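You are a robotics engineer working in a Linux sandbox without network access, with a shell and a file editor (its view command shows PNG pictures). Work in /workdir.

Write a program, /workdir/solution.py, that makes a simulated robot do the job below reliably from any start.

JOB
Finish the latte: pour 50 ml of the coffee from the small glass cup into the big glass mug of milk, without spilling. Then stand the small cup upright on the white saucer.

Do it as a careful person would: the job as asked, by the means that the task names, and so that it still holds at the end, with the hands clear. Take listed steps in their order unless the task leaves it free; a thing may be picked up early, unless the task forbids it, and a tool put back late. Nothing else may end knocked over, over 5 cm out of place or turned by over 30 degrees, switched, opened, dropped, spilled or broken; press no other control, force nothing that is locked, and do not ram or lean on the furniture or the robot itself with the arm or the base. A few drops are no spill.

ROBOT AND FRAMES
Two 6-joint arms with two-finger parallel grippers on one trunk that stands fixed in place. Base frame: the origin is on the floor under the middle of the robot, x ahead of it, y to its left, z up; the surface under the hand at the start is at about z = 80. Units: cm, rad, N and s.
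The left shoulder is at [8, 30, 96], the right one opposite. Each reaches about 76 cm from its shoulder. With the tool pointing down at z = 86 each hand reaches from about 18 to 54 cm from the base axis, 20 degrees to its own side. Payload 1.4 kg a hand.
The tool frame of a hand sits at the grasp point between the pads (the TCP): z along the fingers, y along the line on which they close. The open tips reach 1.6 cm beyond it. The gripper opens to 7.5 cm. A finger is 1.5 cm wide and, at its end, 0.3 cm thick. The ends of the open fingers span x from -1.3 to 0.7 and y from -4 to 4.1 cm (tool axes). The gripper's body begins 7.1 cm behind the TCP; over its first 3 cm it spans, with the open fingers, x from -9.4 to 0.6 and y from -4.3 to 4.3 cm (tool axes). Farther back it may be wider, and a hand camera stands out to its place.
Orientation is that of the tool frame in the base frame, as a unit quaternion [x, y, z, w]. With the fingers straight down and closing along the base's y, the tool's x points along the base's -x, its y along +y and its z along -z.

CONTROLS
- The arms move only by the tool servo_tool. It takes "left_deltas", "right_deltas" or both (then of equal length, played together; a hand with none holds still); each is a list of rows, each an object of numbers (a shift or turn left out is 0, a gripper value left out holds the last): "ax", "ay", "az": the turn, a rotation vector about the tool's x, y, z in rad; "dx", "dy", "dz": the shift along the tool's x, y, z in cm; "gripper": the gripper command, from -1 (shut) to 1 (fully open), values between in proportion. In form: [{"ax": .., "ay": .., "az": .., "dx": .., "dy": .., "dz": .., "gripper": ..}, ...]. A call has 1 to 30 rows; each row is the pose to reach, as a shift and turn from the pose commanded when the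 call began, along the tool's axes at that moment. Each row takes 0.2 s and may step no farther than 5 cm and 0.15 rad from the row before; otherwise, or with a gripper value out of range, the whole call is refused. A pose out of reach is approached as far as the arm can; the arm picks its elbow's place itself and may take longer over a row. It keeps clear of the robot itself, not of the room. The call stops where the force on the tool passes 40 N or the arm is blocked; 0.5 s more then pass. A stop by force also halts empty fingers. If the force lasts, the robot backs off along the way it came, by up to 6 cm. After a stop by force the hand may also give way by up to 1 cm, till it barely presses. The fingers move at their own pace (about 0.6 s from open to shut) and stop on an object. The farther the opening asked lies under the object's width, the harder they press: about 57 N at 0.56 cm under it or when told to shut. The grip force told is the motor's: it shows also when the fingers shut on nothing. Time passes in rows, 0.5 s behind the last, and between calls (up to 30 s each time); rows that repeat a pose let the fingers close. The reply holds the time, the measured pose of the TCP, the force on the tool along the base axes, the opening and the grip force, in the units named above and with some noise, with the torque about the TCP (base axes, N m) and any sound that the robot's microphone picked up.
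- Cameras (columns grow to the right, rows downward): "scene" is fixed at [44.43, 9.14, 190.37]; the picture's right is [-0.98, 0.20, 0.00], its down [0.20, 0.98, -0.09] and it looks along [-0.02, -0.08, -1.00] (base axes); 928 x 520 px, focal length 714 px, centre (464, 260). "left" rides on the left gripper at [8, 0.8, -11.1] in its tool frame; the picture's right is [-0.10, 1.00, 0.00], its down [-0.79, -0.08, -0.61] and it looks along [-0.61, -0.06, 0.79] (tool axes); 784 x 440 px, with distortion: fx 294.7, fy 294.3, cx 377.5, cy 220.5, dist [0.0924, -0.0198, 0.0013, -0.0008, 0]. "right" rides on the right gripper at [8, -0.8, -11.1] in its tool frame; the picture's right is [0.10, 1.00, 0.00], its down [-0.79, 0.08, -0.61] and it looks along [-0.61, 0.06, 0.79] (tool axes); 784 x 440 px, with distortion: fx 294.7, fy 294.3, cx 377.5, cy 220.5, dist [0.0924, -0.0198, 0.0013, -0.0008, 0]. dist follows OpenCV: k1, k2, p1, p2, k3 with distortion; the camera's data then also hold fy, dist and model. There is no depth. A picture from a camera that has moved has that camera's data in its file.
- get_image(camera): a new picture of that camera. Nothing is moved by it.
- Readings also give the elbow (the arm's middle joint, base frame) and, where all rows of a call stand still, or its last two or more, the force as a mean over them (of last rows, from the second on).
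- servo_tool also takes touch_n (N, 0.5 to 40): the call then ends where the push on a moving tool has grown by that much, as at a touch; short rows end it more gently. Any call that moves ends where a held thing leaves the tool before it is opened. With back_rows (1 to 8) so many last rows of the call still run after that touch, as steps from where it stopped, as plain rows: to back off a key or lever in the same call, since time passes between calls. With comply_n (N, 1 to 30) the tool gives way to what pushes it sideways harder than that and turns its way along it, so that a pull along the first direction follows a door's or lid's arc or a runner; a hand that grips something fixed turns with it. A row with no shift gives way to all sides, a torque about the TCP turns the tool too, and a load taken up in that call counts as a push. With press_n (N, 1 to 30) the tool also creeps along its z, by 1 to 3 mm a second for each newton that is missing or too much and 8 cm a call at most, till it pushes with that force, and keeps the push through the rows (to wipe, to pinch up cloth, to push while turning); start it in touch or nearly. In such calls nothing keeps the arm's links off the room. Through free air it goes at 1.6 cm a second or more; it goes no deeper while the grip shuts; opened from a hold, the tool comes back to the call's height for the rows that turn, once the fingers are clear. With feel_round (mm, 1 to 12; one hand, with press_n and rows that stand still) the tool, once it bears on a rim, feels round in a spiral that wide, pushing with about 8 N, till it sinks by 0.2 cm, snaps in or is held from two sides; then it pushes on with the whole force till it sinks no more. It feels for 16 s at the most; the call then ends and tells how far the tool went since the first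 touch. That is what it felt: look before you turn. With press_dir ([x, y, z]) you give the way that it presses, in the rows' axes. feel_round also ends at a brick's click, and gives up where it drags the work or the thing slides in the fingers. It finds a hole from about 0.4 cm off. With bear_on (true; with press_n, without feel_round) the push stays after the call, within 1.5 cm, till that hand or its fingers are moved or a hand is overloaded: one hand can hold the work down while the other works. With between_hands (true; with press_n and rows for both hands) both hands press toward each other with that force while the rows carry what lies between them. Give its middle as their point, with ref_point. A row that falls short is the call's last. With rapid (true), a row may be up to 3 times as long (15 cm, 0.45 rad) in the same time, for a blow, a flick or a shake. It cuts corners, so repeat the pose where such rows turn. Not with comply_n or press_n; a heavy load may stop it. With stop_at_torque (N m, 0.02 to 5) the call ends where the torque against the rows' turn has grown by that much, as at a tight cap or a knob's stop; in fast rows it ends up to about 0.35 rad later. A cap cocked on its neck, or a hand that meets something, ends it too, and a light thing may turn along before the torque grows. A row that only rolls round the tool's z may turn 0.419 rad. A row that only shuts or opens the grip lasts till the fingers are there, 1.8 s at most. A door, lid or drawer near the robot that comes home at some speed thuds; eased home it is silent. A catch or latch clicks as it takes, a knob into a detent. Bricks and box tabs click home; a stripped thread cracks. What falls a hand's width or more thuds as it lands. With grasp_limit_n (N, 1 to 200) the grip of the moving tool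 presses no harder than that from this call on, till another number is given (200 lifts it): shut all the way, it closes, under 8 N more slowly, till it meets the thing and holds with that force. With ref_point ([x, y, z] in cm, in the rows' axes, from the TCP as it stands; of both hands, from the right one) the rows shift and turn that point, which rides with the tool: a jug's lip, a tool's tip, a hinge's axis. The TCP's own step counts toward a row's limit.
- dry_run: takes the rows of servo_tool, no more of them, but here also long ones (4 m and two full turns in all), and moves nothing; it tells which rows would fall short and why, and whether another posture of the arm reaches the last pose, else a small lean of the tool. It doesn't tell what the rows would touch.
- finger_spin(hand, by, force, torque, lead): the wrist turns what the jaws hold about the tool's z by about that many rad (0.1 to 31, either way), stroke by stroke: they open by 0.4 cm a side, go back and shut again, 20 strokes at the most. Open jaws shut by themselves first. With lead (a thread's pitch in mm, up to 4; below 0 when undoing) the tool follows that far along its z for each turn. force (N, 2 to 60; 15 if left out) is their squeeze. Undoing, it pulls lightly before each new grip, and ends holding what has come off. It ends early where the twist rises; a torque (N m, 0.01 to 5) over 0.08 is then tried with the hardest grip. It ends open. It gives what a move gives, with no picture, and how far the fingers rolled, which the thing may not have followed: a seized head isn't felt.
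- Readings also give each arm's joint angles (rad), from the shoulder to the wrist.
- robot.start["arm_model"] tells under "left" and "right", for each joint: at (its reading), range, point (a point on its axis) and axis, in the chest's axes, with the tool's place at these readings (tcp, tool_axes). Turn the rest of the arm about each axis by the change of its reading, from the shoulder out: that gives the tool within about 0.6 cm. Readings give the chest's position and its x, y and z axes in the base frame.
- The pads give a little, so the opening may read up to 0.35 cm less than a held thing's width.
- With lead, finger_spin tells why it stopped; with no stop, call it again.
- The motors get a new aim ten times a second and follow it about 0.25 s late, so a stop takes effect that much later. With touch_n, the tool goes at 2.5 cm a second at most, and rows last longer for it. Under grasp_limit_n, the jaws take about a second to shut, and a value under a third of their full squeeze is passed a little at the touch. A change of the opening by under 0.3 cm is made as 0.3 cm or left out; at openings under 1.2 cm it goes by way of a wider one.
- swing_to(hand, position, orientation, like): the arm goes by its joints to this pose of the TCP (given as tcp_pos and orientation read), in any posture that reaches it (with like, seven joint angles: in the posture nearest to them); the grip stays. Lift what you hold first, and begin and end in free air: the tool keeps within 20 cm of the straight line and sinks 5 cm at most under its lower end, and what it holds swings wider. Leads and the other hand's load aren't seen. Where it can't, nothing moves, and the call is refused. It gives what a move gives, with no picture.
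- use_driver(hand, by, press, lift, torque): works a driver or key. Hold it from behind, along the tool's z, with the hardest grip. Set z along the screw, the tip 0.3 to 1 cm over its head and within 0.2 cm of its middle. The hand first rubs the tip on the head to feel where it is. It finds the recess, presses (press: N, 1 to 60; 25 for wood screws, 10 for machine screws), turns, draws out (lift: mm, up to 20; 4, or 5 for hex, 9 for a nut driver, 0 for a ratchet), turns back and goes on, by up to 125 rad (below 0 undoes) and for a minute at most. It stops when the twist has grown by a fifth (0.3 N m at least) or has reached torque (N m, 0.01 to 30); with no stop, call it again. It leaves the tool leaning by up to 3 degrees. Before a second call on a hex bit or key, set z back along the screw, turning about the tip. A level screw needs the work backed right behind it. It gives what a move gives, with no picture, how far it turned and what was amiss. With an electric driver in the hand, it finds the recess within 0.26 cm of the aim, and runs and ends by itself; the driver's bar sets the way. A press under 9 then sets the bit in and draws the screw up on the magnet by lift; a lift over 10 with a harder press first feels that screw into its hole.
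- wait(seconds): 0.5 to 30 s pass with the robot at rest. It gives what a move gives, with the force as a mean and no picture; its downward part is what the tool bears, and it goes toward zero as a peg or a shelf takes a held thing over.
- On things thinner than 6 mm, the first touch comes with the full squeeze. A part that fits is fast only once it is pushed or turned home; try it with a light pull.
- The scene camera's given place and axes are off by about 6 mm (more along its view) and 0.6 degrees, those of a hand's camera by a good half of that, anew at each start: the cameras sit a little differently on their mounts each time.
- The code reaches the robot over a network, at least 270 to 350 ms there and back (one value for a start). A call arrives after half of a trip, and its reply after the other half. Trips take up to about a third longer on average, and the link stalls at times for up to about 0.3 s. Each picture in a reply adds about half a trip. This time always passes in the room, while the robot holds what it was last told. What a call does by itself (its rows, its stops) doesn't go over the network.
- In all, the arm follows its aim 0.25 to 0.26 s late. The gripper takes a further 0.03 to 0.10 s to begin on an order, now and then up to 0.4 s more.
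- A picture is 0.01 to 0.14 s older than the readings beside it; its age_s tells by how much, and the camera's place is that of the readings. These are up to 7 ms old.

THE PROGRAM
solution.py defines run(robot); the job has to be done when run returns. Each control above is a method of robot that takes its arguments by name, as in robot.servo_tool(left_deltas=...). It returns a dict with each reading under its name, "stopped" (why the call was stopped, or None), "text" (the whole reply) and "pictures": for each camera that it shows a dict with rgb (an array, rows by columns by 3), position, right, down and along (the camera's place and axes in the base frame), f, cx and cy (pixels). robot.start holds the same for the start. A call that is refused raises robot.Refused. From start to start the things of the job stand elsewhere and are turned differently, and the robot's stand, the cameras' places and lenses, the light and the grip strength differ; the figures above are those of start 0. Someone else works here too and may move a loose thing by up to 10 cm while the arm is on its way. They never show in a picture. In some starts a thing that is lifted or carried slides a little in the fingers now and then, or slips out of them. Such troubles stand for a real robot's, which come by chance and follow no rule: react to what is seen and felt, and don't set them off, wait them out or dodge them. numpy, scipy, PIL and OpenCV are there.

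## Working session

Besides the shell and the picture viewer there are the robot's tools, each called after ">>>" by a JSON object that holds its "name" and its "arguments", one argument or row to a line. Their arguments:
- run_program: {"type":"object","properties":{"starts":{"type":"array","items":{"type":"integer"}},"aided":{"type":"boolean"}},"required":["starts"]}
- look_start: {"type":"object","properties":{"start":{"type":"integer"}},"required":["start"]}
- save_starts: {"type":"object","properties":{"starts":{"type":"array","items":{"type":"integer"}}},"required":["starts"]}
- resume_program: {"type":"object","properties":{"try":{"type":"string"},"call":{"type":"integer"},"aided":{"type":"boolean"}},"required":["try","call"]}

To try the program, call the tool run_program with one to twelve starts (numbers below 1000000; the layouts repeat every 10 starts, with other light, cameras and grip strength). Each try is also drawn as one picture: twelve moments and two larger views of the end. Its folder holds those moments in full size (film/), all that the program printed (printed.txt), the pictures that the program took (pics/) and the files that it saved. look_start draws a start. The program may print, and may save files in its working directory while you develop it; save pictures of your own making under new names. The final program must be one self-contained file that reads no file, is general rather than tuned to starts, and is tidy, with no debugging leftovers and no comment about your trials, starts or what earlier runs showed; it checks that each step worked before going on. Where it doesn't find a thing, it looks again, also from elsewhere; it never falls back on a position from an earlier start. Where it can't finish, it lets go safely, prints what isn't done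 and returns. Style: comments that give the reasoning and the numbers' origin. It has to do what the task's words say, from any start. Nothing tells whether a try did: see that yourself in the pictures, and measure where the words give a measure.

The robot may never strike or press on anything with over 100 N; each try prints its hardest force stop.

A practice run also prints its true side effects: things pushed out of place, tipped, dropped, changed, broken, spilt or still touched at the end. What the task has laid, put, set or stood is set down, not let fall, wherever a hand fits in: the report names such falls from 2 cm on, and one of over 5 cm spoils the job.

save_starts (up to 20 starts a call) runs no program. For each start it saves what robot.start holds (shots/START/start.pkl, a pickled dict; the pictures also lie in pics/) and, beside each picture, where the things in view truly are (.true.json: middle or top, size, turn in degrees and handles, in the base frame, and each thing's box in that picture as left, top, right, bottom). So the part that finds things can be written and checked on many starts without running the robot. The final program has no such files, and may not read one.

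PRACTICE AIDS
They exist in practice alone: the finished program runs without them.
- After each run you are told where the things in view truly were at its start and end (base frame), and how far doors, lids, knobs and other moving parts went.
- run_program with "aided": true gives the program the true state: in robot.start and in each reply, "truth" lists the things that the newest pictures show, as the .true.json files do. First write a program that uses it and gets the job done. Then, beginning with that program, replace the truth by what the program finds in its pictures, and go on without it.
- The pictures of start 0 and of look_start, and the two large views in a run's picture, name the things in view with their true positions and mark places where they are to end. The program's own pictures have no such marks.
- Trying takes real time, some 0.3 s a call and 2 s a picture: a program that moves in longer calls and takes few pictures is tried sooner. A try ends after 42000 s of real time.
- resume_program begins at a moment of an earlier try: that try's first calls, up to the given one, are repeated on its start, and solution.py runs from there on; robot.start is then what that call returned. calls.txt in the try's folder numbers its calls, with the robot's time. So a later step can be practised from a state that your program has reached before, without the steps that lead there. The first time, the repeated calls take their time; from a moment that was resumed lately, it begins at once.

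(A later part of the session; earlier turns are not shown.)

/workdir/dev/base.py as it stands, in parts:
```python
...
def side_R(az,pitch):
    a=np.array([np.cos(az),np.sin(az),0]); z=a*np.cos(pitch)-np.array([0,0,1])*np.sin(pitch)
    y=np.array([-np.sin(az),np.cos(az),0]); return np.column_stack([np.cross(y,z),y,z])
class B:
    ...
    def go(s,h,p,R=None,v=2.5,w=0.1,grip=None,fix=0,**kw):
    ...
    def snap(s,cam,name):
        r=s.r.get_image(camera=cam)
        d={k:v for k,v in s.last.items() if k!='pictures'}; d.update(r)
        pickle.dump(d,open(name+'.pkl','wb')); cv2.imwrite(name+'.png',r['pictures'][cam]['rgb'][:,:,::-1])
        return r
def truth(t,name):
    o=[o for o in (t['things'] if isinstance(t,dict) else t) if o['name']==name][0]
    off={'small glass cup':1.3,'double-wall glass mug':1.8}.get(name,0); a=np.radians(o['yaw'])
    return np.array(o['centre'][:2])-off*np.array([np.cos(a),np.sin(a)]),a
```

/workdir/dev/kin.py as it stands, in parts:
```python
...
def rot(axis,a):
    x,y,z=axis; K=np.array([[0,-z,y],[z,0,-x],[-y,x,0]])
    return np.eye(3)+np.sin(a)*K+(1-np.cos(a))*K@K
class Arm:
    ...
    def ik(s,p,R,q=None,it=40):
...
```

View /workdir/runs/002_start0/film.png

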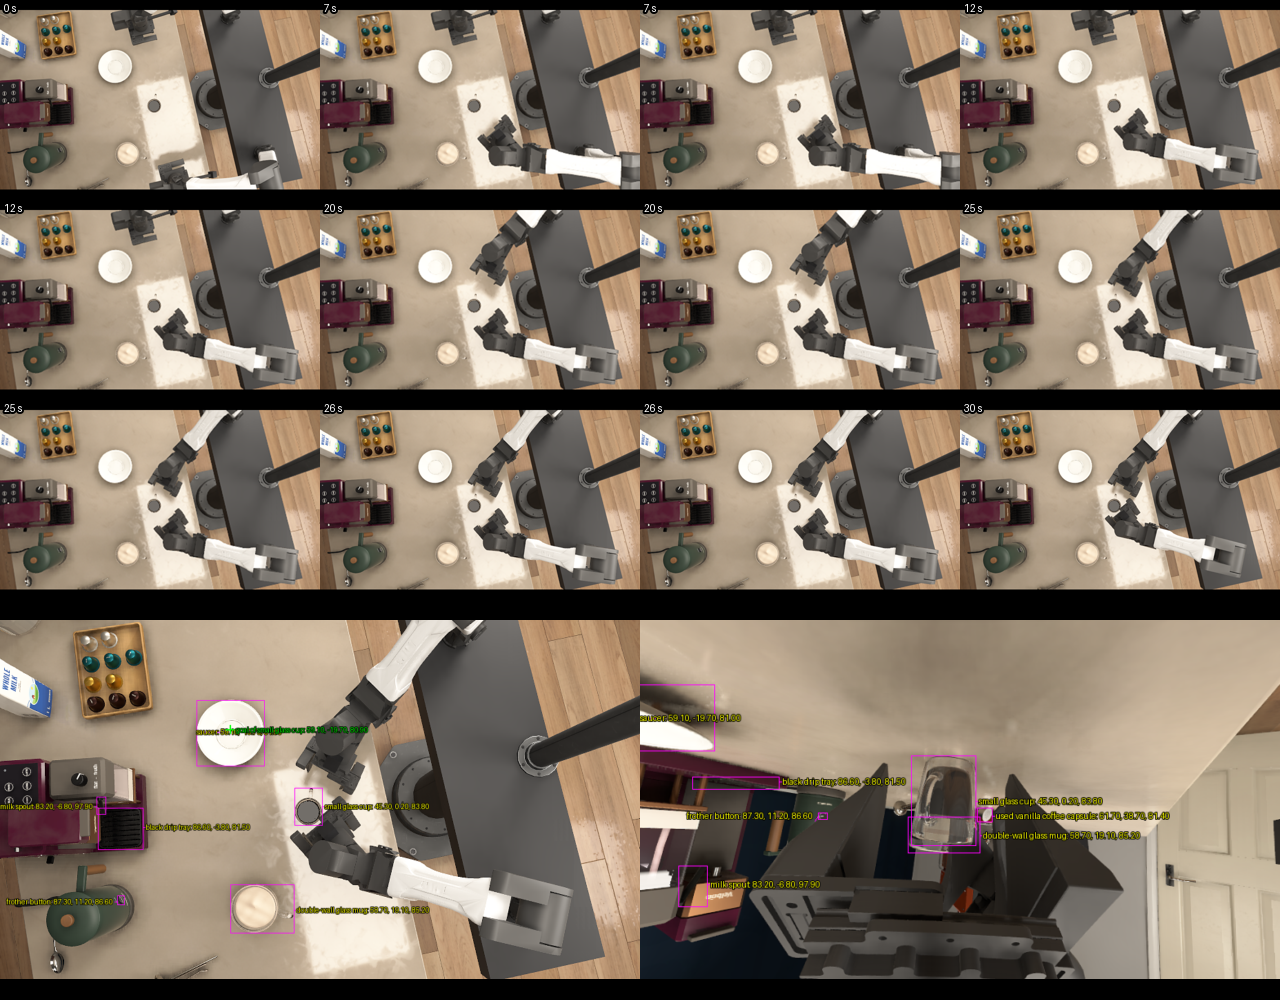

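```bash
cd /workdir; cat > dev/reach2.py <<'E'
import pickle,json,sys; sys.path.insert(0,'dev')
from kin import *
from base import truth
d=pickle.load(open('shots/0/start.pkl','rb'))
arms={h:Arm(d['arm_model'][h]) for h in ('left','right')}
arm=arms['left']
for s in (0,1,7,8,9):
    t=json.load(open(f'shots/{s}/pics/000_scene.true.json'))
    m,_=truth(t,'double-wall glass mug')
    print('layout',s,m.round(1), 'radial az',np.degrees(np.arctan2(m[1]-30,m[0]-6)).round())
    for sg in (1,-1):
        o=f'  sg {sg:2d}'
        for az in range(-80,61,20):
            A=np.radians(az); a=np.array([np.cos(A),np.sin(A),0]); R0=side_R(A,np.radians(42)); u=sg*R0[:,1]
            q=None; mg=9; ok=True
            for th in range(0,96,15):
                Rt=rot(-sg*a,np.radians(th))
                lip=np.r_[m,94.5 if th>30 else 100]-1.5*u
                p=lip-Rt@(2.8*u+[0,0,3.1])
                q,k=arm.ik(p,Rt@R0,q,80); ok&=k
                mm=np.minimum(q-arm.rng[:,0],arm.rng[:,1]-q)
                if mm.min()<mg: mg=mm.min(); j=mm.argmin()
            o+=f' | {az}: '+(f'{mg:.2f} j{j}' if ok else '  --   ')
        print(o)
E
python3 dev/reach2.py
```

```text
layout 0 [60.3 18.3] radial az -12.0
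  sg  1 | -80:   --    | -60:   --    | -40: 0.07 j4 | -20: 0.44 j4 | 0: 0.49 j5 | 20: 0.43 j3 | 40:   --    | 60:   --   
  sg -1 | -80:   --    | -60:   --    | -40: 0.44 j3 | -20: 0.49 j5 | 0: 0.36 j4 | 20:   --    | 40:   --    | 60:   --   
layout 1 [60.3 10.9] radial az -19.0
  sg  1 | -80:   --    | -60:   --    | -40: 0.21 j4 | -20: 0.49 j5 | 0: 0.49 j5 | 20:   --    | 40:   --    | 60:   --   
  sg -1 | -80:   --    | -60:   --    | -40: 0.49 j5 | -20: 0.49 j5 | 0: 0.23 j4 | 20:   --    | 40:   --    | 60:   --   
layout 7 [60.4  2.3] radial az -27.0
  sg  1 | -80:   --    | -60:   --    | -40: 0.36 j4 | -20: 0.49 j5 | 0:   --    | 20:   --    | 40:   --    | 60:   --   
  sg -1 | -80:   --    | -60:   --    | -40: 0.49 j5 | -20: 0.48 j4 | 0:   --    | 20:   --    | 40:   --    | 60:   --   
layout 8 [53.6 24.3] radial az -7.0
  sg  1 | -80:   --    | -60:   --    | -40:   --    | -20: 0.29 j4 | 0: 0.33 j3 | 20: 0.26 j3 | 40: 0.24 j3 | 60: 0.12 j3
  sg -1 | -80:   --    | -60: 0.24 j3 | -40: 0.25 j3 | -20: 0.31 j3 | 0: 0.40 j3 | 20: 0.05 j4 | 40:   --    | 60:   --   
layout 9 [56.7 26.2] radial az -4.0
  sg  1 | -80:   --    | -60:   --    | -40:   --    | -20: 0.27 j4 | 0: 0.41 j3 | 20: 0.34 j3 | 40: 0.31 j3 | 60:   --   
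  sg -1 | -80:   --    | -60: 0.31 j3 | -40: 0.31 j3 | -20: 0.36 j3 | 0: 0.46 j3 | 20: 0.11 j4 | 40:   --    | 60:   --   
```

```bash
cd /workdir; cat >> dev/base.py <<'E'
def rot(axis,a): return Rot.from_rotvec(np.asarray(axis,float)*a).as_matrix()
def path(b,h,poses,hold=0,**kw):
    p0,R0=b.pose(h); rows=[]
    for p,R in poses:
        rows.append(dict(zip(('dx','dy','dz','ax','ay','az'),map(float,np.r_[R0.T@(p-p0),Rot.from_matrix(R0.T@R).as_rotvec()]))))
    rows+=[rows[-1]]*hold
    b.last=b.r.servo_tool(**{h+'_deltas':rows},**kw)
    p1,R1=b.pose(h); p,R=poses[-1]
    print(h,'t',b.last['time_s'],'path to',np.round(p,1),'err',np.round(p1-p,2),'deg',np.round(np.degrees(Rot.from_matrix(R1@R.T).as_rotvec()),1),'F',b.last[h+'_contact_force'],'stop',b.last['stopped'],'w',b.last[h+'_width'])
def cupt(r):
    return [(o['centre'],o['yaw'],o['tilt'],o['foot_top_z']) for o in r['truth'] if o['name']=='small glass cup']
E
cat > solution.py <<'E'
import sys,os; sys.path.insert(0,'/workdir/dev')
from base import *
def run(robot):
    b=B(robot); T=robot.start['truth']
    c,ha=truth(T,'small glass cup'); m,_=truth(T,'double-wall glass mug')
    h='left'; P=np.radians(42)
    az=np.radians(-65); a=np.array([np.cos(az),np.sin(az),0]); R=side_R(az,P)
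    p,_=b.pose(h); b.go(h,p+[0,0,9])
    b.go(h,np.r_[c,96]-12*a,R)
    b.go(h,np.r_[c,84.6]-7*a,R,fix=1); b.snap(h,'pre')
    b.go(h,np.r_[c,84.6]+0.3*a,R,fix=1); print(cupt(b.snap(h,'at')))
    b.last=robot.servo_tool(left_deltas=[{'gripper':-1}],grasp_limit_n=30); print(b.last['text'])
    print(cupt(b.snap(h,'shut')))
    p,R=b.pose(h); b.go(h,p+[0,0,3],v=1); print(cupt(b.snap(h,'up3')))
    b.go(h,p+[0,0,13],R,v=1.5); print(cupt(b.snap(h,'up13')))
    az=np.arctan2(m[1]-30,m[0]-6)+0.08; a=np.array([np.cos(az),np.sin(az),0]); R0=side_R(az,P); sg=1; u=sg*R0[:,1]
    def pose(th):
        Rt=rot(-sg*a,np.radians(th))
        lip=np.r_[m,np.interp(th,[0,45,75],[100,95.5,94])]-np.interp(th,[0,45,75],[3,2,1.5])*u
        return lip-Rt@(2.8*u+[0,0,3.0]),Rt@R0
    b.go(h,*pose(0),v=1.5,w=0.06,fix=1); print(cupt(b.snap(h,'t0')))
    b.snap('scene','s0')
    pr=np.array([50,-8,92.]); b.go('right',b.pose('right')[0]+[0,0,8]); b.go('right',pr,side_R(np.radians(62),np.radians(36)))
    b.snap('right','r0')
    th0=0
    for th in (30,40,50,58,66):
        n=max(4,int((th-th0)/2))
        path(b,h,[pose(t) for t in np.linspace(th0,th,n+1)[1:]],hold=1); th0=th
        print(th,cupt(b.snap(h,f't{th}'))); b.snap('right',f'r{th}')
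    b.snap('scene','s1')
    path(b,h,[pose(t) for t in np.linspace(th0,0,21)[1:]],hold=3)
    print(cupt(b.snap(h,'back')))
    b.last=robot.wait(seconds=2); b.snap(h,'back2')
E
```

```text
(no output)
```

>>> {"name": "run_program", "arguments": {
  "starts": [0],
  "aided": true
}}

```text
start 0: the program ran to its end; ended at 68 s after 41 calls; force stops 0; side effects: spilled 29 ml or g; espresso glass is still touched; something was spilt; picture: runs/003_start0/film.png
truly, at the start (base frame, cm): small glass cup middle [45.3, 0.2, 83.8], turned -109.0 degrees; double-wall glass mug middle [58.7, 19.1, 85.2], turned 153.0 degrees; saucer middle [59.1, -19.7, 81.0], turned 74.0 degrees; used vanilla coffee capsule middle [61.7, 38.7, 81.4], turned -86.0 degrees; folding cup shelf middle [60.1, 52.9, 94.5], turned to 92.0 degrees (shut 0.0, open 92.0); steam wand middle [67.1, 45.8, 94.0], turned to 0.0 degrees (shut 0.0, open 72.0); dark coffee capsule middle [78.3, -32.1, 81.8], turned -38.0 degrees; decaf coffee capsule middle [77.4, -41.6, 81.8], turned 55.0 degrees; milk thermometer middle [77.9, 29.0, 81.2], turned 103.0 degrees; dark coffee capsule middle [82.8, -32.5, 81.8], turned 62.0 degrees; mild coffee capsule middle [82.7, -36.9, 81.8], turned 104.0 degrees; wooden capsule tray middle [82.5, -39.5, 80.9], turned -93.0 degrees; decaf coffee capsule middle [82.3, -41.8, 81.8], turned -180.0 degrees; steam espresso machine middle [76.4, 56.8, 95.6], turned -55.0 degrees
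truly, at the end (base frame, cm): small glass cup middle [59.2, 11.5, 96.3], turned -54.0 degrees; double-wall glass mug middle [58.7, 19.1, 85.2], turned 153.0 degrees; saucer middle [59.1, -19.7, 81.0], turned 74.0 degrees; frother button middle [87.3, 11.2, 86.6], slid to -0.0 (shut 0.0, open 0.2); used vanilla coffee capsule middle [61.7, 38.7, 81.4], turned -86.0 degrees; milk spout middle [83.2, -6.8, 97.9], turned to 0.0 degrees (shut 0.0, open 75.0); milk thermometer middle [77.9, 29.0, 81.2], turned 103.0 degrees; steam machine brew button middle [63.8, 44.7, 103.1], slid to -0.0 (shut 0.0, open 0.2); frother lid middle [92.2, 12.6, 98.1], turned -104.0 degrees; steam wand middle [67.1, 45.8, 94.0], turned to 0.0 degrees (shut 0.0, open 72.0); clear milk container middle [85.1, -12.1, 92.4], turned -98.0 degrees; green milk frother middle [91.6, 10.2, 89.3], turned -104.0 degrees; froth dial middle [84.2, -11.4, 102.9], turned to 60.0 degrees (shut -60.0, open 60.0); milk container lid middle [85.1, -12.1, 95.1], turned -98.0 degrees; black drip tray middle [86.6, -3.8, 81.5], turned -98.0 degrees; latte machine capsule lid middle [90.3, -4.4, 104.4], turned to -0.0 degrees (shut 0.0, open 85.0)
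truly, parts that move: folding cup shelf turns from 0 (shut) to 92 (open) degrees: 92 at the start, 92 to 92 on the way, 92 at the end; steam wand turns from 0 (shut) to 72 (open) degrees: 0 at the start, 0 to 0 on the way, 0 at the end; milk spout turns from 0 (shut) to 75 (open) degrees: 0 at the start, 0 to 0 on the way, 0 at the end; frother button slides from 0 (shut) to 2 (open) mm: -0 at the start, -0 to -0 on the way, -0 at the end; froth dial turns from -60 (shut) to 60 (open) degrees: 60 at the start, 60 to 60 on the way, 60 at the end; latte machine capsule lid turns from 0 (shut) to 85 (open) degrees: -0 at the start, -0 to -0 on the way, -0 at the end; espresso button slides from 0 (shut) to 2 (open) mm: -0 at the start, -0 to -0 on the way, -0 at the end; steam machine brew button slides from 0 (shut) to 2 (open) mm: -0 at the start, -0 to -0 on the way, -0 at the end
 5.38
left_grasp_force: 28.5
left_joint angles: [0.517, 0.538, 0.0, 1.869, -0.002, 1.131, -0.443]
left_elbow: [19.49, 22.3, 118.69]
right_tcp_pos: [39.82, -30.05, 88.44]
right_orientation: [0.0, 1.0, 0.004, 0.002]
right_contact_force: [0.4, -0.7, -0.1]
right_mean force: [-0.15, -0.18, -0.02]
right_ft_torque: [0.02, 0.01, -0.02]
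right_width: 7.5
right_grasp_force: 0.0
right_joint angles: [-0.005, 0.468, 0.0, 1.627, 1.044, 1.562, -0.005]
right_elbow: [19.9, -30.12, 119.6]
left joints allow a turn about the tool's z of: [1.571, -2.618]
chest position: [0.0, 0.01, 96.0]
chest axes: [[1.0, 0.0, 0.0], [0.0, 1.0, 0.0], [0.0, 0.0, 1.0]]
[([44.9, 0.0, 83.8], -109.0, 0, [80.0, 87.7])]
left t 19.6 to [46.   1.1 87.6] err [-0.91  0.5  -2.23] deg [1.7 2.9 0.1] F [-2.4, 1.0, -4.4] stop None []
[([43.9, 0.5, 84.5], -109.0, 3, [80.5, 88.5])]
left t 23.7 to [46.   1.1 97.6] err [-0.2   0.08  0.01] deg [ 0.3 -0.1  0.3] F [-0.1, 0.7, -4.4] stop None []
[([44.6, 0.0, 96.9], -110.0, 3, [92.9, 100.9])]
left t 30.1 to [59.5 12.5 97. ] err [-0.27 -0.55  1.23] deg [-0.9 -0.6 -1.2] F [-9.4, 3.1, -4.3] stop None []
left t 31.4 to [59.5 12.5 97. ] err [-0.01 -0.07  0.13] deg [-0.2  0.2  0.1] F [-0.2, -0.1, -1.7] stop None []
[([59.5, 10.9, 96.6], -54.0, 4, [92.5, 100.8])]
right t 34.3 to [ 39.8 -30.   96.4] err [-0.13 -0.02 -0.58] deg [0.1 1.  0. ] F [-1.3, 0.3, -2.9] stop None []
right t 39.6 to [50. -8. 92.] err [ 0.15 -0.14  1.2 ] deg [ 0.1 -0.9 -0.5] F [-3.2, -1.7, 1.3] stop None []
left t 44.3 path to [59.5 12.1 95.8] err [ 0.24  0.21 -1.1 ] deg [1.  0.7 0.6] F [5.1, -1.8, -1.2] stop None w 5.33
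30 [([59.6, 10.4, 94.9], -49.0, 31, [89.1, 100.7])]
left t 47.4 path to [59.5 12.2 95.5] err [ 0.13 -0.08  0.6 ] deg [-0.2 -0.7  0.1] F [3.0, -0.3, 0.6] stop None w 5.33
40 [([59.5, 10.2, 96.7], -46.0, 42, [90.5, 102.8])]
left t 50.6 path to [59.5 12.3 95.5] err [ 0.07 -0.01  0.84] deg [ 0.  -0.8  0.2] F [0.3, -0.4, 0.1] stop None w 5.33
50 [([59.3, 10.4, 97.2], -41.0, 52, [91.0, 103.4])]
left t 53.6 path to [59.5 12.5 95.6] err [ 0.06 -0.11  0.05] deg [-0.5 -0.3  0.2] F [-0.1, -0.5, 1.0] stop None w 5.33
58 [([59.3, 10.6, 96.8], -35.0, 61, [90.7, 103.0])]
left t 56.5 path to [59.6 12.8 95.8] err [ 0.17 -0.09  0.14] deg [ 0.1 -0.1 -0.2] F [0.1, -1.0, 1.2] stop None w 5.33
66 [([59.3, 10.9, 97.3], -29.0, 68, [91.3, 103.3])]
left t 63.6 path to [59.5 12.5 97. ] err [-0.38  0.37 -0.26] deg [-1.   0.5 -0.2] F [-2.4, 1.8, -1.1] stop None w 5.33
[([59.2, 11.6, 96.3], -54.0, 5, [92.1, 100.4])]
```

```bash
cd /workdir/runs/003_start0; head -12 printed.txt | cut -c1-200; python3 -c "
import cv2,numpy as np
def f(n,x0=230,x1=550,y0=60,y1=380):
    im=cv2.imread(n+'.png')[y0:y1,x0:x1][::-1,::-1].copy(); cv2.putText(im,n,(5,20),0,.7,(0,255,255),2); return im
cv2.imwrite('/workdir/dev/c.png',np.vstack([np.hstack([f(n) for n in r.split()]) for r in ('at shut up3 up13 t0','t30 t40 t50 t58 t66','r0 r40 r58 r66 back2')]))"
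```

```text
left t 2.0 to [39.6 30.2 97.8] err [-0.07  0.   -0.54] deg [-0.   0.8 -0. ] F [-2.5, -0.6, -2.6] stop None []
left t 7.1 to [40.7 12.3 96. ] err [0.22 0.24 0.4 ] deg [ 0.2 -0.3  0.6] F [-1.3, -0.1, -0.5] stop None []
left t 9.6 to [42.8  7.8 84.6] err [ 0.18 -0.22  0.72] deg [-0.6 -1.2 -0.9] F [1.0, 1.0, 2.9] stop None []
left t 10.9 to [42.8  7.8 84.6] err [-0.03 -0.11  0.04] deg [0.  0.  0.1] F [1.8, 1.4, 2.4] stop None []
left t 13.3 to [45.9  1.2 84.6] err [-0.19  0.23 -0.33] deg [ 0.   0.3 -0.1] F [-4.8, 3.5, 1.4] stop None []
left t 14.5 to [45.9  1.2 84.6] err [ 0.04 -0.08  0.03] deg [-0.1  0.2 -0.1] F [-4.3, 3.3, 1.0] stop None []
[([45.3, 0.2, 83.8], -109.0, 0, [80.0, 87.6])]
time_s: 17.1
left_tcp_pos: [46.0, 1.1, 84.64]
left_orientation: [0.49, 0.771, -0.217, 0.343]
left_contact_force: [-1.3, 1.6, 0.8]
left_mean force: [-1.31, 1.52, 0.59]
```

View /workdir/dev/c.png

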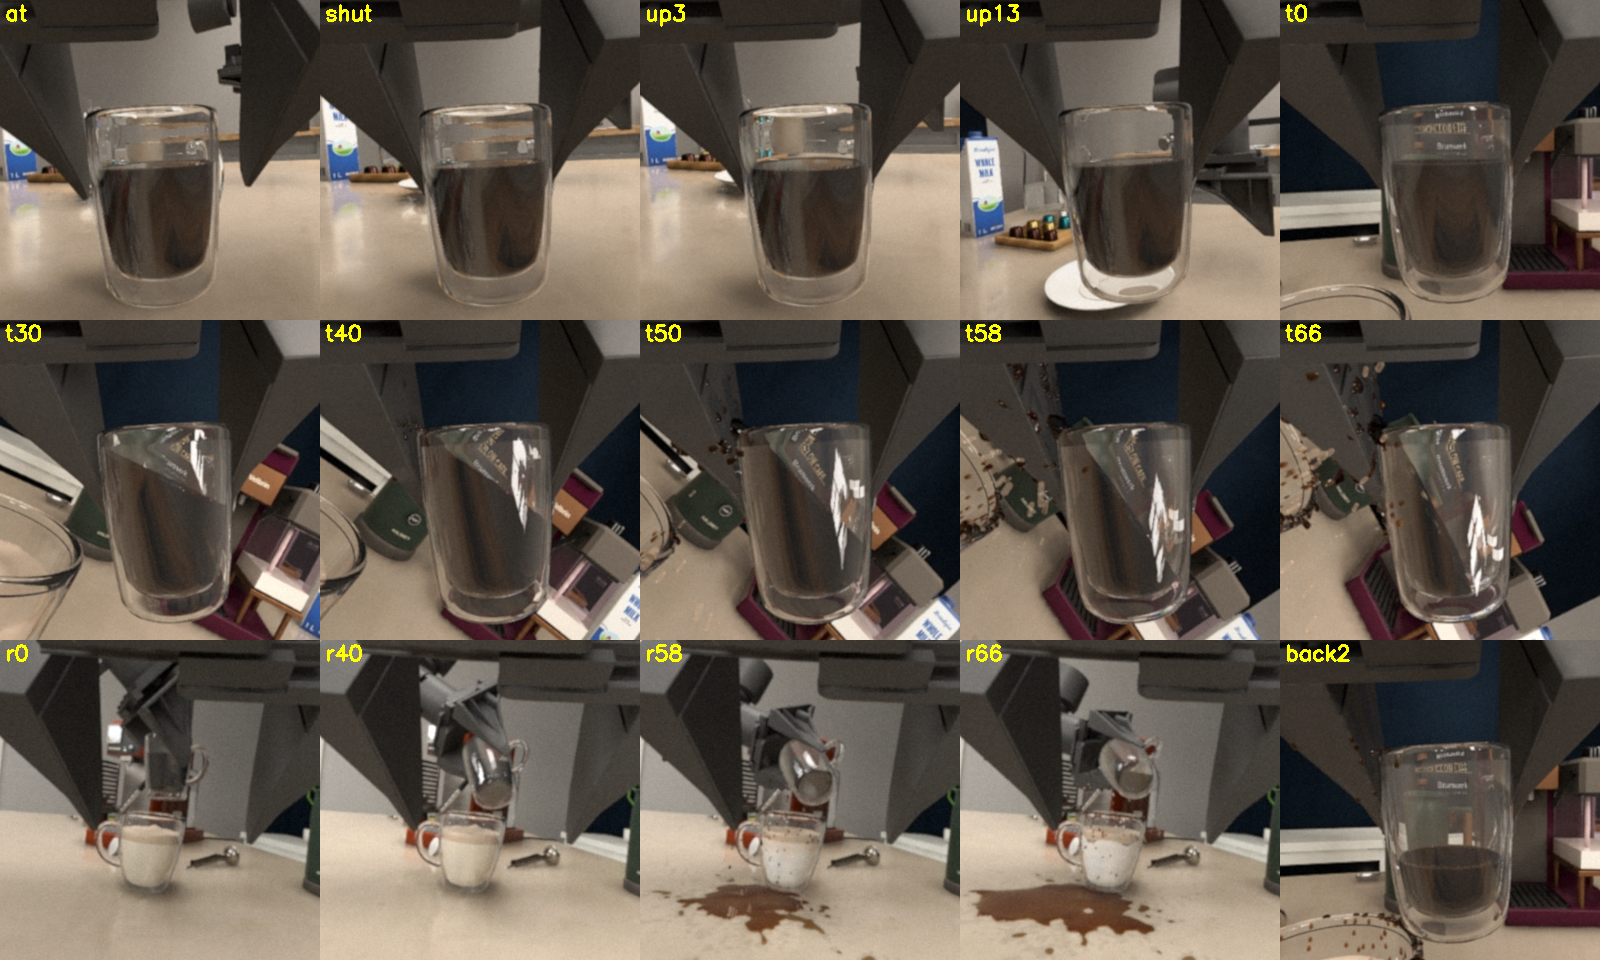

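```bash
cd /workdir
cd runs/003_start0; python3 - <<'E'
import cv2,numpy as np
def f(n,x0,x1,y0,y1,s):
    im=cv2.imread(n+'.png')[y0:y1,x0:x1][::-1,::-1].copy(); return cv2.resize(im,None,fx=s,fy=s,interpolation=cv2.INTER_CUBIC)
cv2.imwrite('/workdir/dev/c.png',np.hstack([f('r0',330,470,160,340,4),f('t50',360,540,130,370,3)]))
E
```

```text
(no output)
```

View /workdir/dev/c.png

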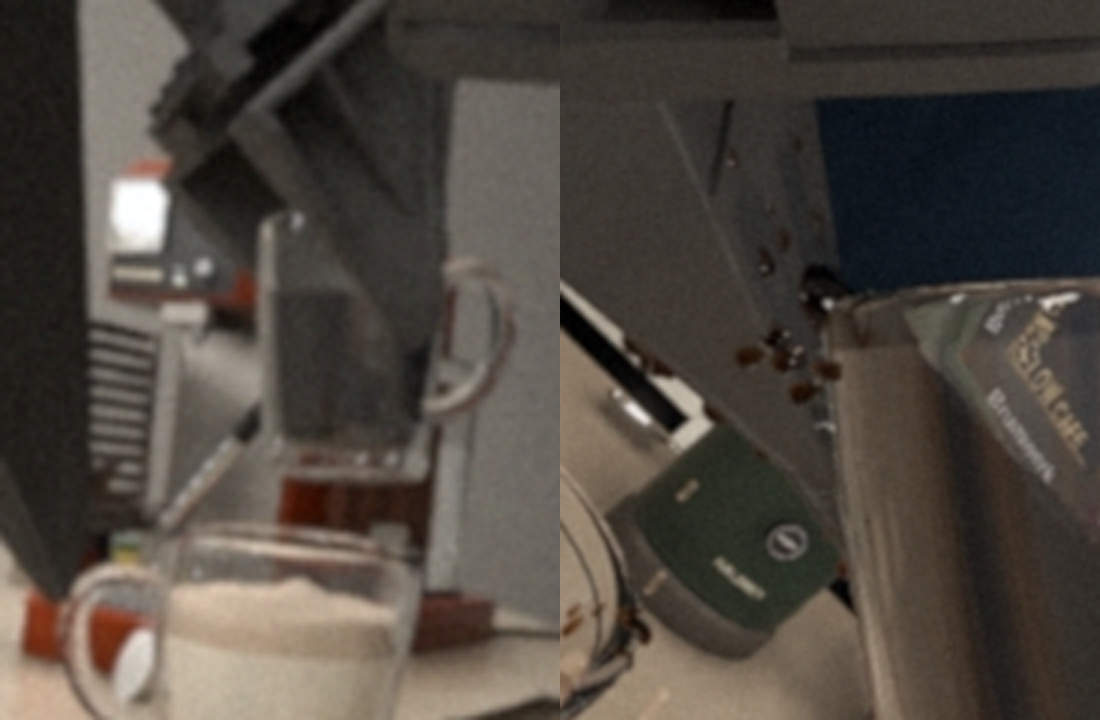

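```bash
cd /workdir; cat > dev/reach3.py <<'E'
import pickle,json,sys; sys.path.insert(0,'dev')
from kin import *
d=pickle.load(open('shots/0/start.pkl','rb'))
arm=Arm(d['arm_model']['left'])
Z=np.array([0,0,1.])
for P in (30,36,42):
  for phi in (0,30,45,60):
    o=f'P {P} phi {phi}:'
    for m in ([60.4,2.3],[60.3,18.3],[53.6,24.3],[66,0]):
      m=np.array(m); rad=np.arctan2(m[1]-30,m[0]-6); best=(-1,)
      for sg in (1,-1):
        for daz in range(-60,61,20):
            A=rad+np.radians(daz); R0=side_R(A,np.radians(P)); B=A+sg*np.radians(phi); u=np.array([np.cos(B),np.sin(B),0]); ax=np.cross(Z,u)
            q=None; mg=9
            for th in (0,20,35,50,65,80):
                Rt=rot(ax,np.radians(th))
                lip=np.r_[m,np.interp(th,[0,35,75],[99.5,96.5,93.5])]-np.interp(th,[0,35,75],[4,1.5,1])*u
                q,k=arm.ik(lip-Rt@(2.8*u+[0,0,3.1]),Rt@R0,q,50)
                if not k: mg=-1; break
                mm=np.minimum(q-arm.rng[:,0],arm.rng[:,1]-q); mm[2]=q[2]-0.27
                mg=min(mg,mm.min())
            if mg>best[0]: best=(round(mg,2),sg,daz)
      o+=f'  {m}: {tuple(float(x) for x in best)}'
    print(o,flush=True)
E
python3 dev/reach3.py
```

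```text
P 30 phi 0:  [60.4  2.3]: (-1.0,)  [60.3 18.3]: (-1.0,)  [53.6 24.3]: (-1.0,)  [66  0]: (-1.0,)
P 30 phi 30:  [60.4  2.3]: (-1.0,)  [60.3 18.3]: (-1.0,)  [53.6 24.3]: (0.51, -1.0, -40.0)  [66  0]: (-1.0,)
P 30 phi 45:  [60.4  2.3]: (0.49, -1.0, -40.0)  [60.3 18.3]: (0.71, -1.0, -40.0)  [53.6 24.3]: (0.76, -1.0, -20.0)  [66  0]: (-1.0,)
P 30 phi 60:  [60.4  2.3]: (0.84, -1.0, -20.0)  [60.3 18.3]: (0.83, -1.0, -20.0)  [53.6 24.3]: (0.81, 1.0, 20.0)  [66  0]: (-1.0,)
P 36 phi 0:  [60.4  2.3]: (-1.0,)  [60.3 18.3]: (-1.0,)  [53.6 24.3]: (-1.0,)  [66  0]: (-1.0,)
P 36 phi 30:  [60.4  2.3]: (-1.0,)  [60.3 18.3]: (-1.0,)  [53.6 24.3]: (0.4, -1.0, -60.0)  [66  0]: (-1.0,)
P 36 phi 45:  [60.4  2.3]: (0.17, -1.0, -40.0)  [60.3 18.3]: (0.8, 1.0, 40.0)  [53.6 24.3]: (0.77, 1.0, 40.0)  [66  0]: (-1.0,)
P 36 phi 60:  [60.4  2.3]: (0.67, -1.0, -20.0)  [60.3 18.3]: (0.72, -1.0, -20.0)  [53.6 24.3]: (0.7, -1.0, -20.0)  [66  0]: (-1.0,)
P 42 phi 0:  [60.4  2.3]: (-1.0,)  [60.3 18.3]: (-1.0,)  [53.6 24.3]: (-1.0,)  [66  0]: (-1.0,)
P 42 phi 30:  [60.4  2.3]: (-1.0,)  [60.3 18.3]: (-1.0,)  [53.6 24.3]: (0.34, 1.0, 60.0)  [66  0]: (-1.0,)
P 42 phi 45:  [60.4  2.3]: (-1.0,)  [60.3 18.3]: (0.68, 1.0, 40.0)  [53.6 24.3]: (0.76, -1.0, -40.0)  [66  0]: (-1.0,)
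P 42 phi 60:  [60.4  2.3]: (0.38, -1.0, -20.0)  [60.3 18.3]: (0.62, -1.0, -20.0)  [53.6 24.3]: (0.69, 1.0, 40.0)  [66  0]: (-1.0,)
```

```bash
cd /workdir
cat > solution.py <<'E'
import sys,os; sys.path.insert(0,'/workdir/dev')
from base import *
Z=np.array([0,0,1.])
def run(robot):
    b=B(robot); T=robot.start['truth']
    c,ha=truth(T,'small glass cup'); m,_=truth(T,'double-wall glass mug')
    h='left'; P=np.radians(32)
    az=np.radians(-75); a=np.array([np.cos(az),np.sin(az),0]); R=side_R(az,P)
    p,_=b.pose(h); b.go(h,p+[0,0,9])
    b.go(h,np.r_[c,96]-12*a,R)
    b.go(h,np.r_[c,85.2]-7*a,R,fix=1); b.snap(h,'pre')
    b.go(h,np.r_[c,84.9]-0.3*a+0.5*R[:,1],R,fix=1); print(cupt(b.snap(h,'at')))
    b.last=robot.servo_tool(left_deltas=[{'gripper':-1}],grasp_limit_n=40); print(b.last['left_width'])
    r=b.snap(h,'shut'); print(cupt(r)); p,R=b.pose(h)
    c,ha=truth(r['truth'],'small glass cup'); hd=R.T@np.array([np.cos(ha),np.sin(ha),0]); up=R.T@Z
    b.go(h,p+[0,0,4],v=1); print(cupt(b.snap(h,'up3')))
    b.go(h,p+[0,0,13],R,v=1.5); print(cupt(b.snap(h,'up13')))
    sg=1; az=np.arctan2(m[1]-30,m[0]-6)+sg*0.6; R0=side_R(az,P); Bz=az+sg*np.radians(45); u=np.array([np.cos(Bz),np.sin(Bz),0]); ax=np.cross(Z,u)
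    a=np.array([np.cos(az),np.sin(az),0]); off=np.zeros(3)
    def lip(th): return np.r_[m,np.interp(th,[0,35,50,75],[100,96.3,94.8,93.3])]-np.interp(th,[0,35,75],[5,2,1.2])*u
    def pose(th):
        Rt=rot(ax,np.radians(th))
        return lip(th)+off-Rt@(2.8*u+[0,0,2.7]+0.3*a),Rt@R0
    def truelip(r):
        R=b.pose(h)[1]; return np.array(cupt(r)[0][0])+R@(-1.3*hd+3.8*up+2.8*R0.T@u)
    b.go(h,*pose(0),v=1.5,w=0.06,fix=1); r=b.snap(h,'t0'); print(cupt(r),truelip(r)-lip(0))
    b.snap('scene','s0')
    pr=np.array([58,-4,90.]); b.go('right',b.pose('right')[0]+[0,0,8]); b.go('right',pr,side_R(np.radians(75),np.radians(36)))
    th0=0
    for th in (28,28,40,50,58,66):
        n=max(3,int((th-th0)/1.5))
        path(b,h,[pose(t) for t in np.linspace(th0,th,n+1)[1:]],hold=0); th0=th
        r=b.snap(h,f't{th}'); e=truelip(r)-lip(th); print(th,cupt(r),e.round(2)); b.snap('right',f'r{th}')
        if th==28: off-=e; b.snap('scene','s28')
    b.snap('scene','s1')
    path(b,h,[pose(t) for t in np.linspace(th0,0,21)[1:]],hold=3)
    print(cupt(b.snap(h,'back')))
    b.last=robot.wait(seconds=2); b.snap(h,'back2')
E
```

```text
(no output)
```

>>> {"name": "run_program", "arguments": {
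  "starts": [0],
  "aided": true
}}

```text
start 0: the program ran to its end; ended at 74 s after 45 calls; force stops 0; side effects: spilled 6 ml or g; espresso glass is still touched; something was spilt; picture: runs/004_start0/film.png
truly, at the start (base frame, cm): small glass cup middle [45.3, 0.2, 83.8], turned -109.0 degrees; double-wall glass mug middle [58.7, 19.1, 85.2], turned 153.0 degrees; saucer middle [59.1, -19.7, 81.0], turned 74.0 degrees; used vanilla coffee capsule middle [61.7, 38.7, 81.4], turned -86.0 degrees; folding cup shelf middle [60.1, 52.9, 94.5], turned to 92.0 degrees (shut 0.0, open 92.0); steam wand middle [67.1, 45.8, 94.0], turned to 0.0 degrees (shut 0.0, open 72.0); dark coffee capsule middle [78.3, -32.1, 81.8], turned -38.0 degrees; decaf coffee capsule middle [77.4, -41.6, 81.8], turned 55.0 degrees; milk thermometer middle [77.9, 29.0, 81.2], turned 103.0 degrees; dark coffee capsule middle [82.8, -32.5, 81.8], turned 62.0 degrees; mild coffee capsule middle [82.7, -36.9, 81.8], turned 104.0 degrees; wooden capsule tray middle [82.5, -39.5, 80.9], turned -93.0 degrees; decaf coffee capsule middle [82.3, -41.8, 81.8], turned -180.0 degrees; steam espresso machine middle [76.4, 56.8, 95.6], turned -55.0 degrees
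truly, at the end (base frame, cm): small glass cup middle [58.9, 11.2, 96.0], turned -9.0 degrees; double-wall glass mug middle [58.7, 19.1, 85.2], turned 153.0 degrees; saucer middle [59.1, -19.7, 81.0], turned 74.0 degrees; milk spout middle [83.2, -6.8, 97.9], turned to 0.0 degrees (shut 0.0, open 75.0); clear milk container middle [85.1, -12.1, 92.4], turned -98.0 degrees; milk container lid middle [85.1, -12.1, 95.1], turned -98.0 degrees; froth dial middle [84.2, -11.4, 102.9], turned to 60.0 degrees (shut -60.0, open 60.0); black drip tray middle [86.6, -3.8, 81.5], turned -98.0 degrees; frother button middle [87.3, 11.2, 86.6], slid to -0.0 (shut 0.0, open 0.2); used vanilla coffee capsule middle [61.7, 38.7, 81.4], turned -86.0 degrees; steam machine brew button middle [63.8, 44.7, 103.1], slid to -0.0 (shut 0.0, open 0.2); milk thermometer middle [77.9, 29.0, 81.2], turned 103.0 degrees; latte machine capsule lid middle [90.3, -4.4, 104.4], turned to -0.0 degrees (shut 0.0, open 85.0); cup size dial middle [63.2, 44.5, 106.3], turned to -50.0 degrees (shut -50.0, open 50.0); frother lid middle [92.2, 12.6, 98.1], turned -104.0 degrees; dark coffee capsule middle [78.3, -32.1, 81.8], turned -38.0 degrees
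truly, parts that move: folding cup shelf turns from 0 (shut) to 92 (open) degrees: 92 at the start, 92 to 92 on the way, 92 at the end; steam wand turns from 0 (shut) to 72 (open) degrees: 0 at the start, 0 to 0 on the way, 0 at the end; milk spout turns from 0 (shut) to 75 (open) degrees: 0 at the start, 0 to 0 on the way, 0 at the end; frother button slides from 0 (shut) to 2 (open) mm: -0 at the start, -0 to -0 on the way, -0 at the end; froth dial turns from -60 (shut) to 60 (open) degrees: 60 at the start, 60 to 60 on the way, 60 at the end; latte machine capsule lid turns from 0 (shut) to 85 (open) degrees: -0 at the start, -0 to -0 on the way, -0 at the end; steam machine brew button slides from 0 (shut) to 2 (open) mm: -0 at the start, -0 to -0 on the way, -0 at the end; cup size dial turns from -50 (shut) to 50 (open) degrees: -50 at the start, -50 to -50 on the way, -50 at the end
5  0.01] deg [-0.  -0.1 -0.1] F [0.5, 0.9, 0.8] stop None []
left t 13.8 to [46.1  1.8 84.9] err [-0.39  0.36 -0.47] deg [0.3 1.1 0.1] F [-6.6, 4.1, 2.7] stop None []
left t 15.1 to [46.1  1.8 84.9] err [ 0.1  -0.03  0.02] deg [-0.2 -0.1 -0. ] F [-4.4, 2.7, 1.5] stop None []
[([45.3, 0.2, 83.8], -109.0, 0, [80.0, 87.6])]
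5.53
[([45.3, 0.2, 83.8], -109.0, 0, [80.0, 87.6])]
left t 20.6 to [46.3  1.8 89. ] err [-0.56  0.27 -2.03] deg [1.5 2.3 0.4] F [0.0, 0.1, -4.1] stop None []
[([44.7, 0.6, 85.7], -108.0, 3, [81.7, 89.7])]
left t 24.4 to [46.3  1.8 98. ] err [-0.16  0.18 -0.16] deg [0.5 0.3 0.4] F [0.9, 0.1, -3.8] stop None []
[([45.1, 0.3, 96.6], -108.0, 1, [92.7, 100.4])]
left t 31.9 to [57.  11.  97.3] err [-0.17 -0.28  1.36] deg [-1.  -0.5 -1.2] F [-4.6, 3.7, -2.4] stop None []
left t 33.1 to [57.  11.  97.3] err [ 0.06 -0.21  0.07] deg [-0.3  0.3 -0.3] F [-7.0, 5.2, -3.1] stop None []
[([58.1, 10.2, 96.4], -12.0, 4, [92.3, 100.6])] [-0.4082319  -0.58452279  0.1860307 ]
right t 36.3 to [ 39.8 -30.   96.4] err [-0.19  0.06 -0.59] deg [0.1 1.  0. ] F [-0.6, 0.2, -2.6] stop None []
right t 42.0 to [58. -4. 90.] err [ 0.26 -0.32  1.33] deg [-0.2 -1.  -0.7] F [-5.4, -1.5, -0.4] stop None []
left t 46.5 path to [57.6 12.3 96.1] err [-0.08  0.04 -0.77] deg [0.9 0.2 0.5] F [-2.2, 0.7, -3.0] stop None w 5.5
28 [([58.4, 11.0, 94.3], -10.0, 29, [89.4, 99.2])] [-0.53 -0.68 -0.53]
left t 49.7 path to [58.1 13.  96.6] err [-0.05  0.06 -0.12] deg [-0.1  0.1  0.6] F [-3.3, -0.6, -4.5] stop None w 5.5
28 [([58.9, 11.7, 95.6], -9.0, 29, [90.7, 100.4])] [-0.04  0.06  0.7 ]
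left t 53.8 path to [58.4 13.5 95.5] err [0.02 0.02 0.85] deg [ 0.3 -1.  -0.5] F [-6.6, 1.7, -4.2] stop None w 5.5
40 [([59.2, 11.9, 95.6], -12.0, 40, [90.6, 100.6])] [ 0.18 -0.08  1.09]
left t 56.9 path to [58.5 13.7 95.2] err [-0.02 -0.05  0.21] deg [ 0.  -0.4 -0. ] F [-3.3, 0.3, -0.8] stop None w 5.5
50 [([59.2, 11.9, 94.7], -13.0, 51, [89.7, 99.7])] [ 0.15 -0.11  0.38]
left t 60.0 path to [58.6 14.  95.3] err [0.18 0.04 0.18] deg [-0.3 -0.3  0.3] F [1.8, -1.5, 1.5] stop None w 5.5
58 [([59.4, 12.1, 94.9], -14.0, 59, [89.9, 99.8])] [ 0.27 -0.04  0.39]
left t 63.0 path to [58.7 14.3 95.3] err [ 0.08 -0.1  -0.17] deg [ 0.1  0.1 -0.1] F [-6.9, -0.7, -1.9] stop None w 5.5
66 [([59.4, 12.3, 94.7], -16.0, 66, [89.9, 99.4])] [ 0.21 -0.05  0.07]
left t 70.1 path to [57.6 11.6 97.1] err [ 0.23  0.12 -0.19] deg [-1.4  0.8 -0.1] F [3.2, -0.9, 0.0] stop None w 5.49
[([58.9, 11.2, 96.0], -9.0, 5, [91.8, 100.2])]
```

```bash
cd /workdir/runs/004_start0; python3 -c "
import cv2,numpy as np
def f(n,x0=200,x1=600,y0=20,y1=380):
    im=cv2.imread(n+'.png')[y0:y1,x0:x1][::-1,::-1].copy(); cv2.putText(im,n,(5,20),0,.7,(0,255,255),2); return im
cv2.imwrite('/workdir/dev/c.png',np.vstack([np.hstack([f(n) for n in r.split()]) for r in ('shut t0 t28 t40','t50 t58 t66 back2','r40 r50 r58 r66')]))"
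```

```text
(no output)
```

View /workdir/dev/c.png

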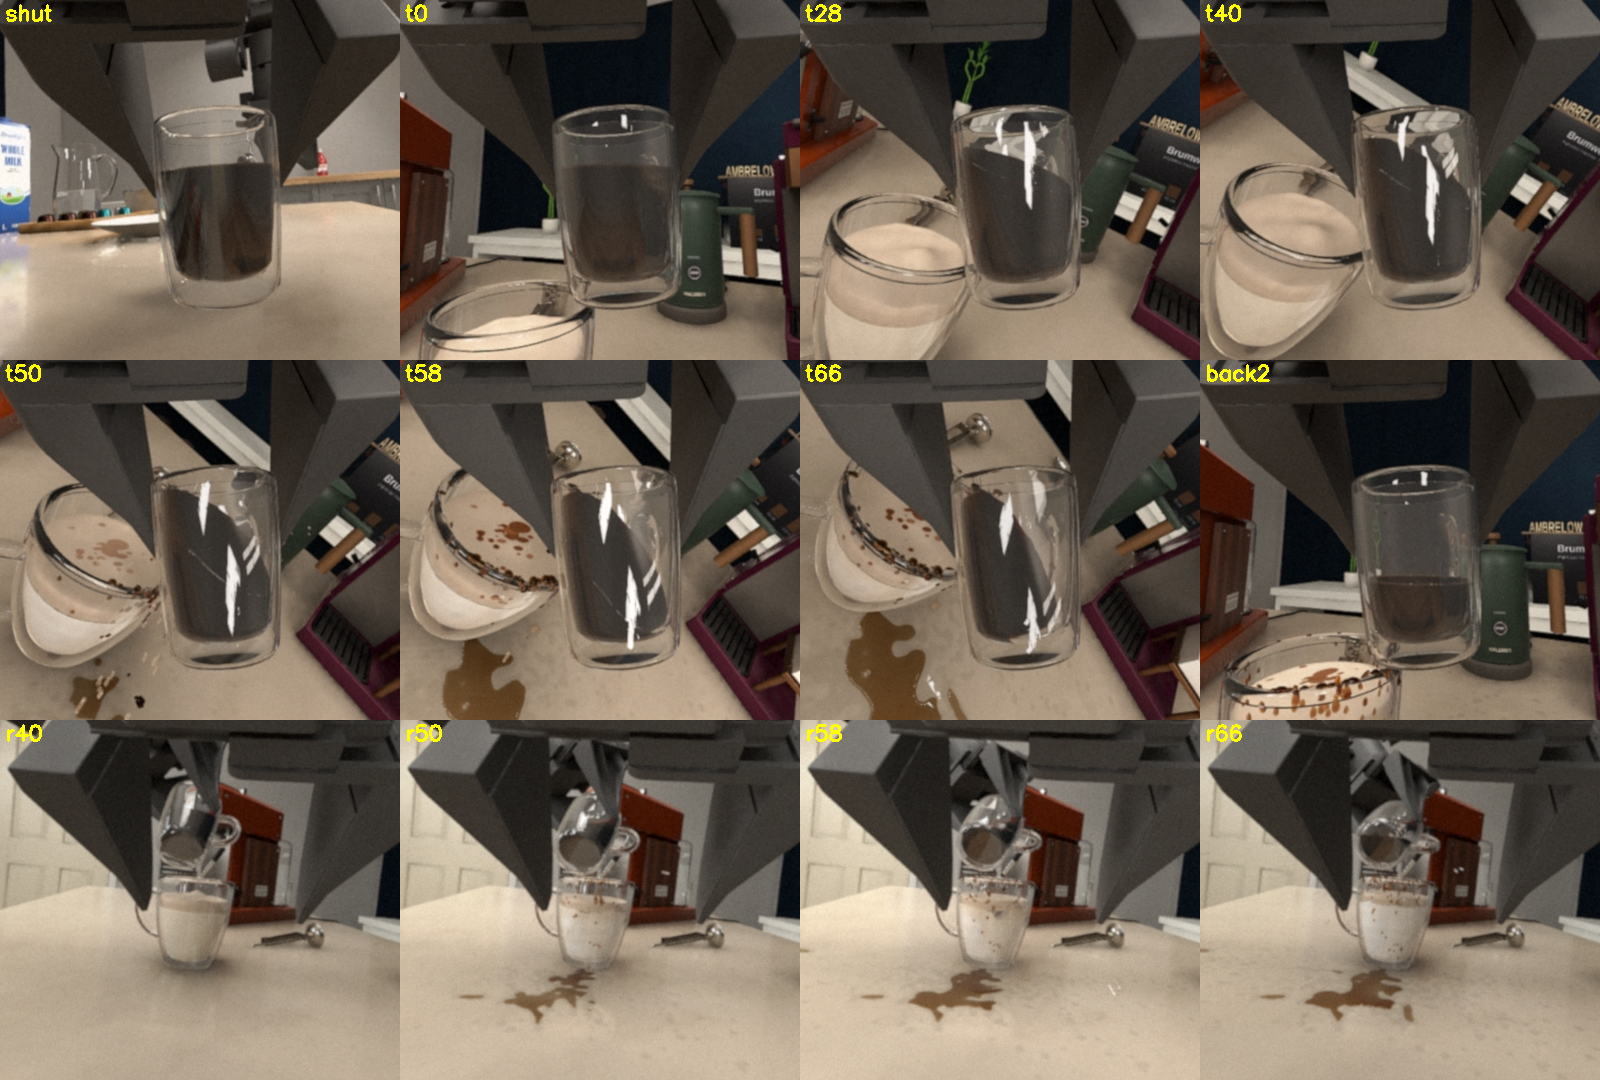

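```bash
cd /workdir/runs/004_start0; python3 - <<'E'
import cv2,numpy as np
def f(n,x0,x1,y0,y1,s):
    im=cv2.imread(n+'.png')[y0:y1,x0:x1][::-1,::-1].copy(); return cv2.resize(im,None,fx=s,fy=s,interpolation=cv2.INTER_CUBIC)
cv2.imwrite('/workdir/dev/c.png',np.hstack([f('t50',380,600,20,300,2.5),f('r50',350,460,110,320,10/3),f('s1',320,480,310,485,4)]))
E
```

```text
(no output)
```

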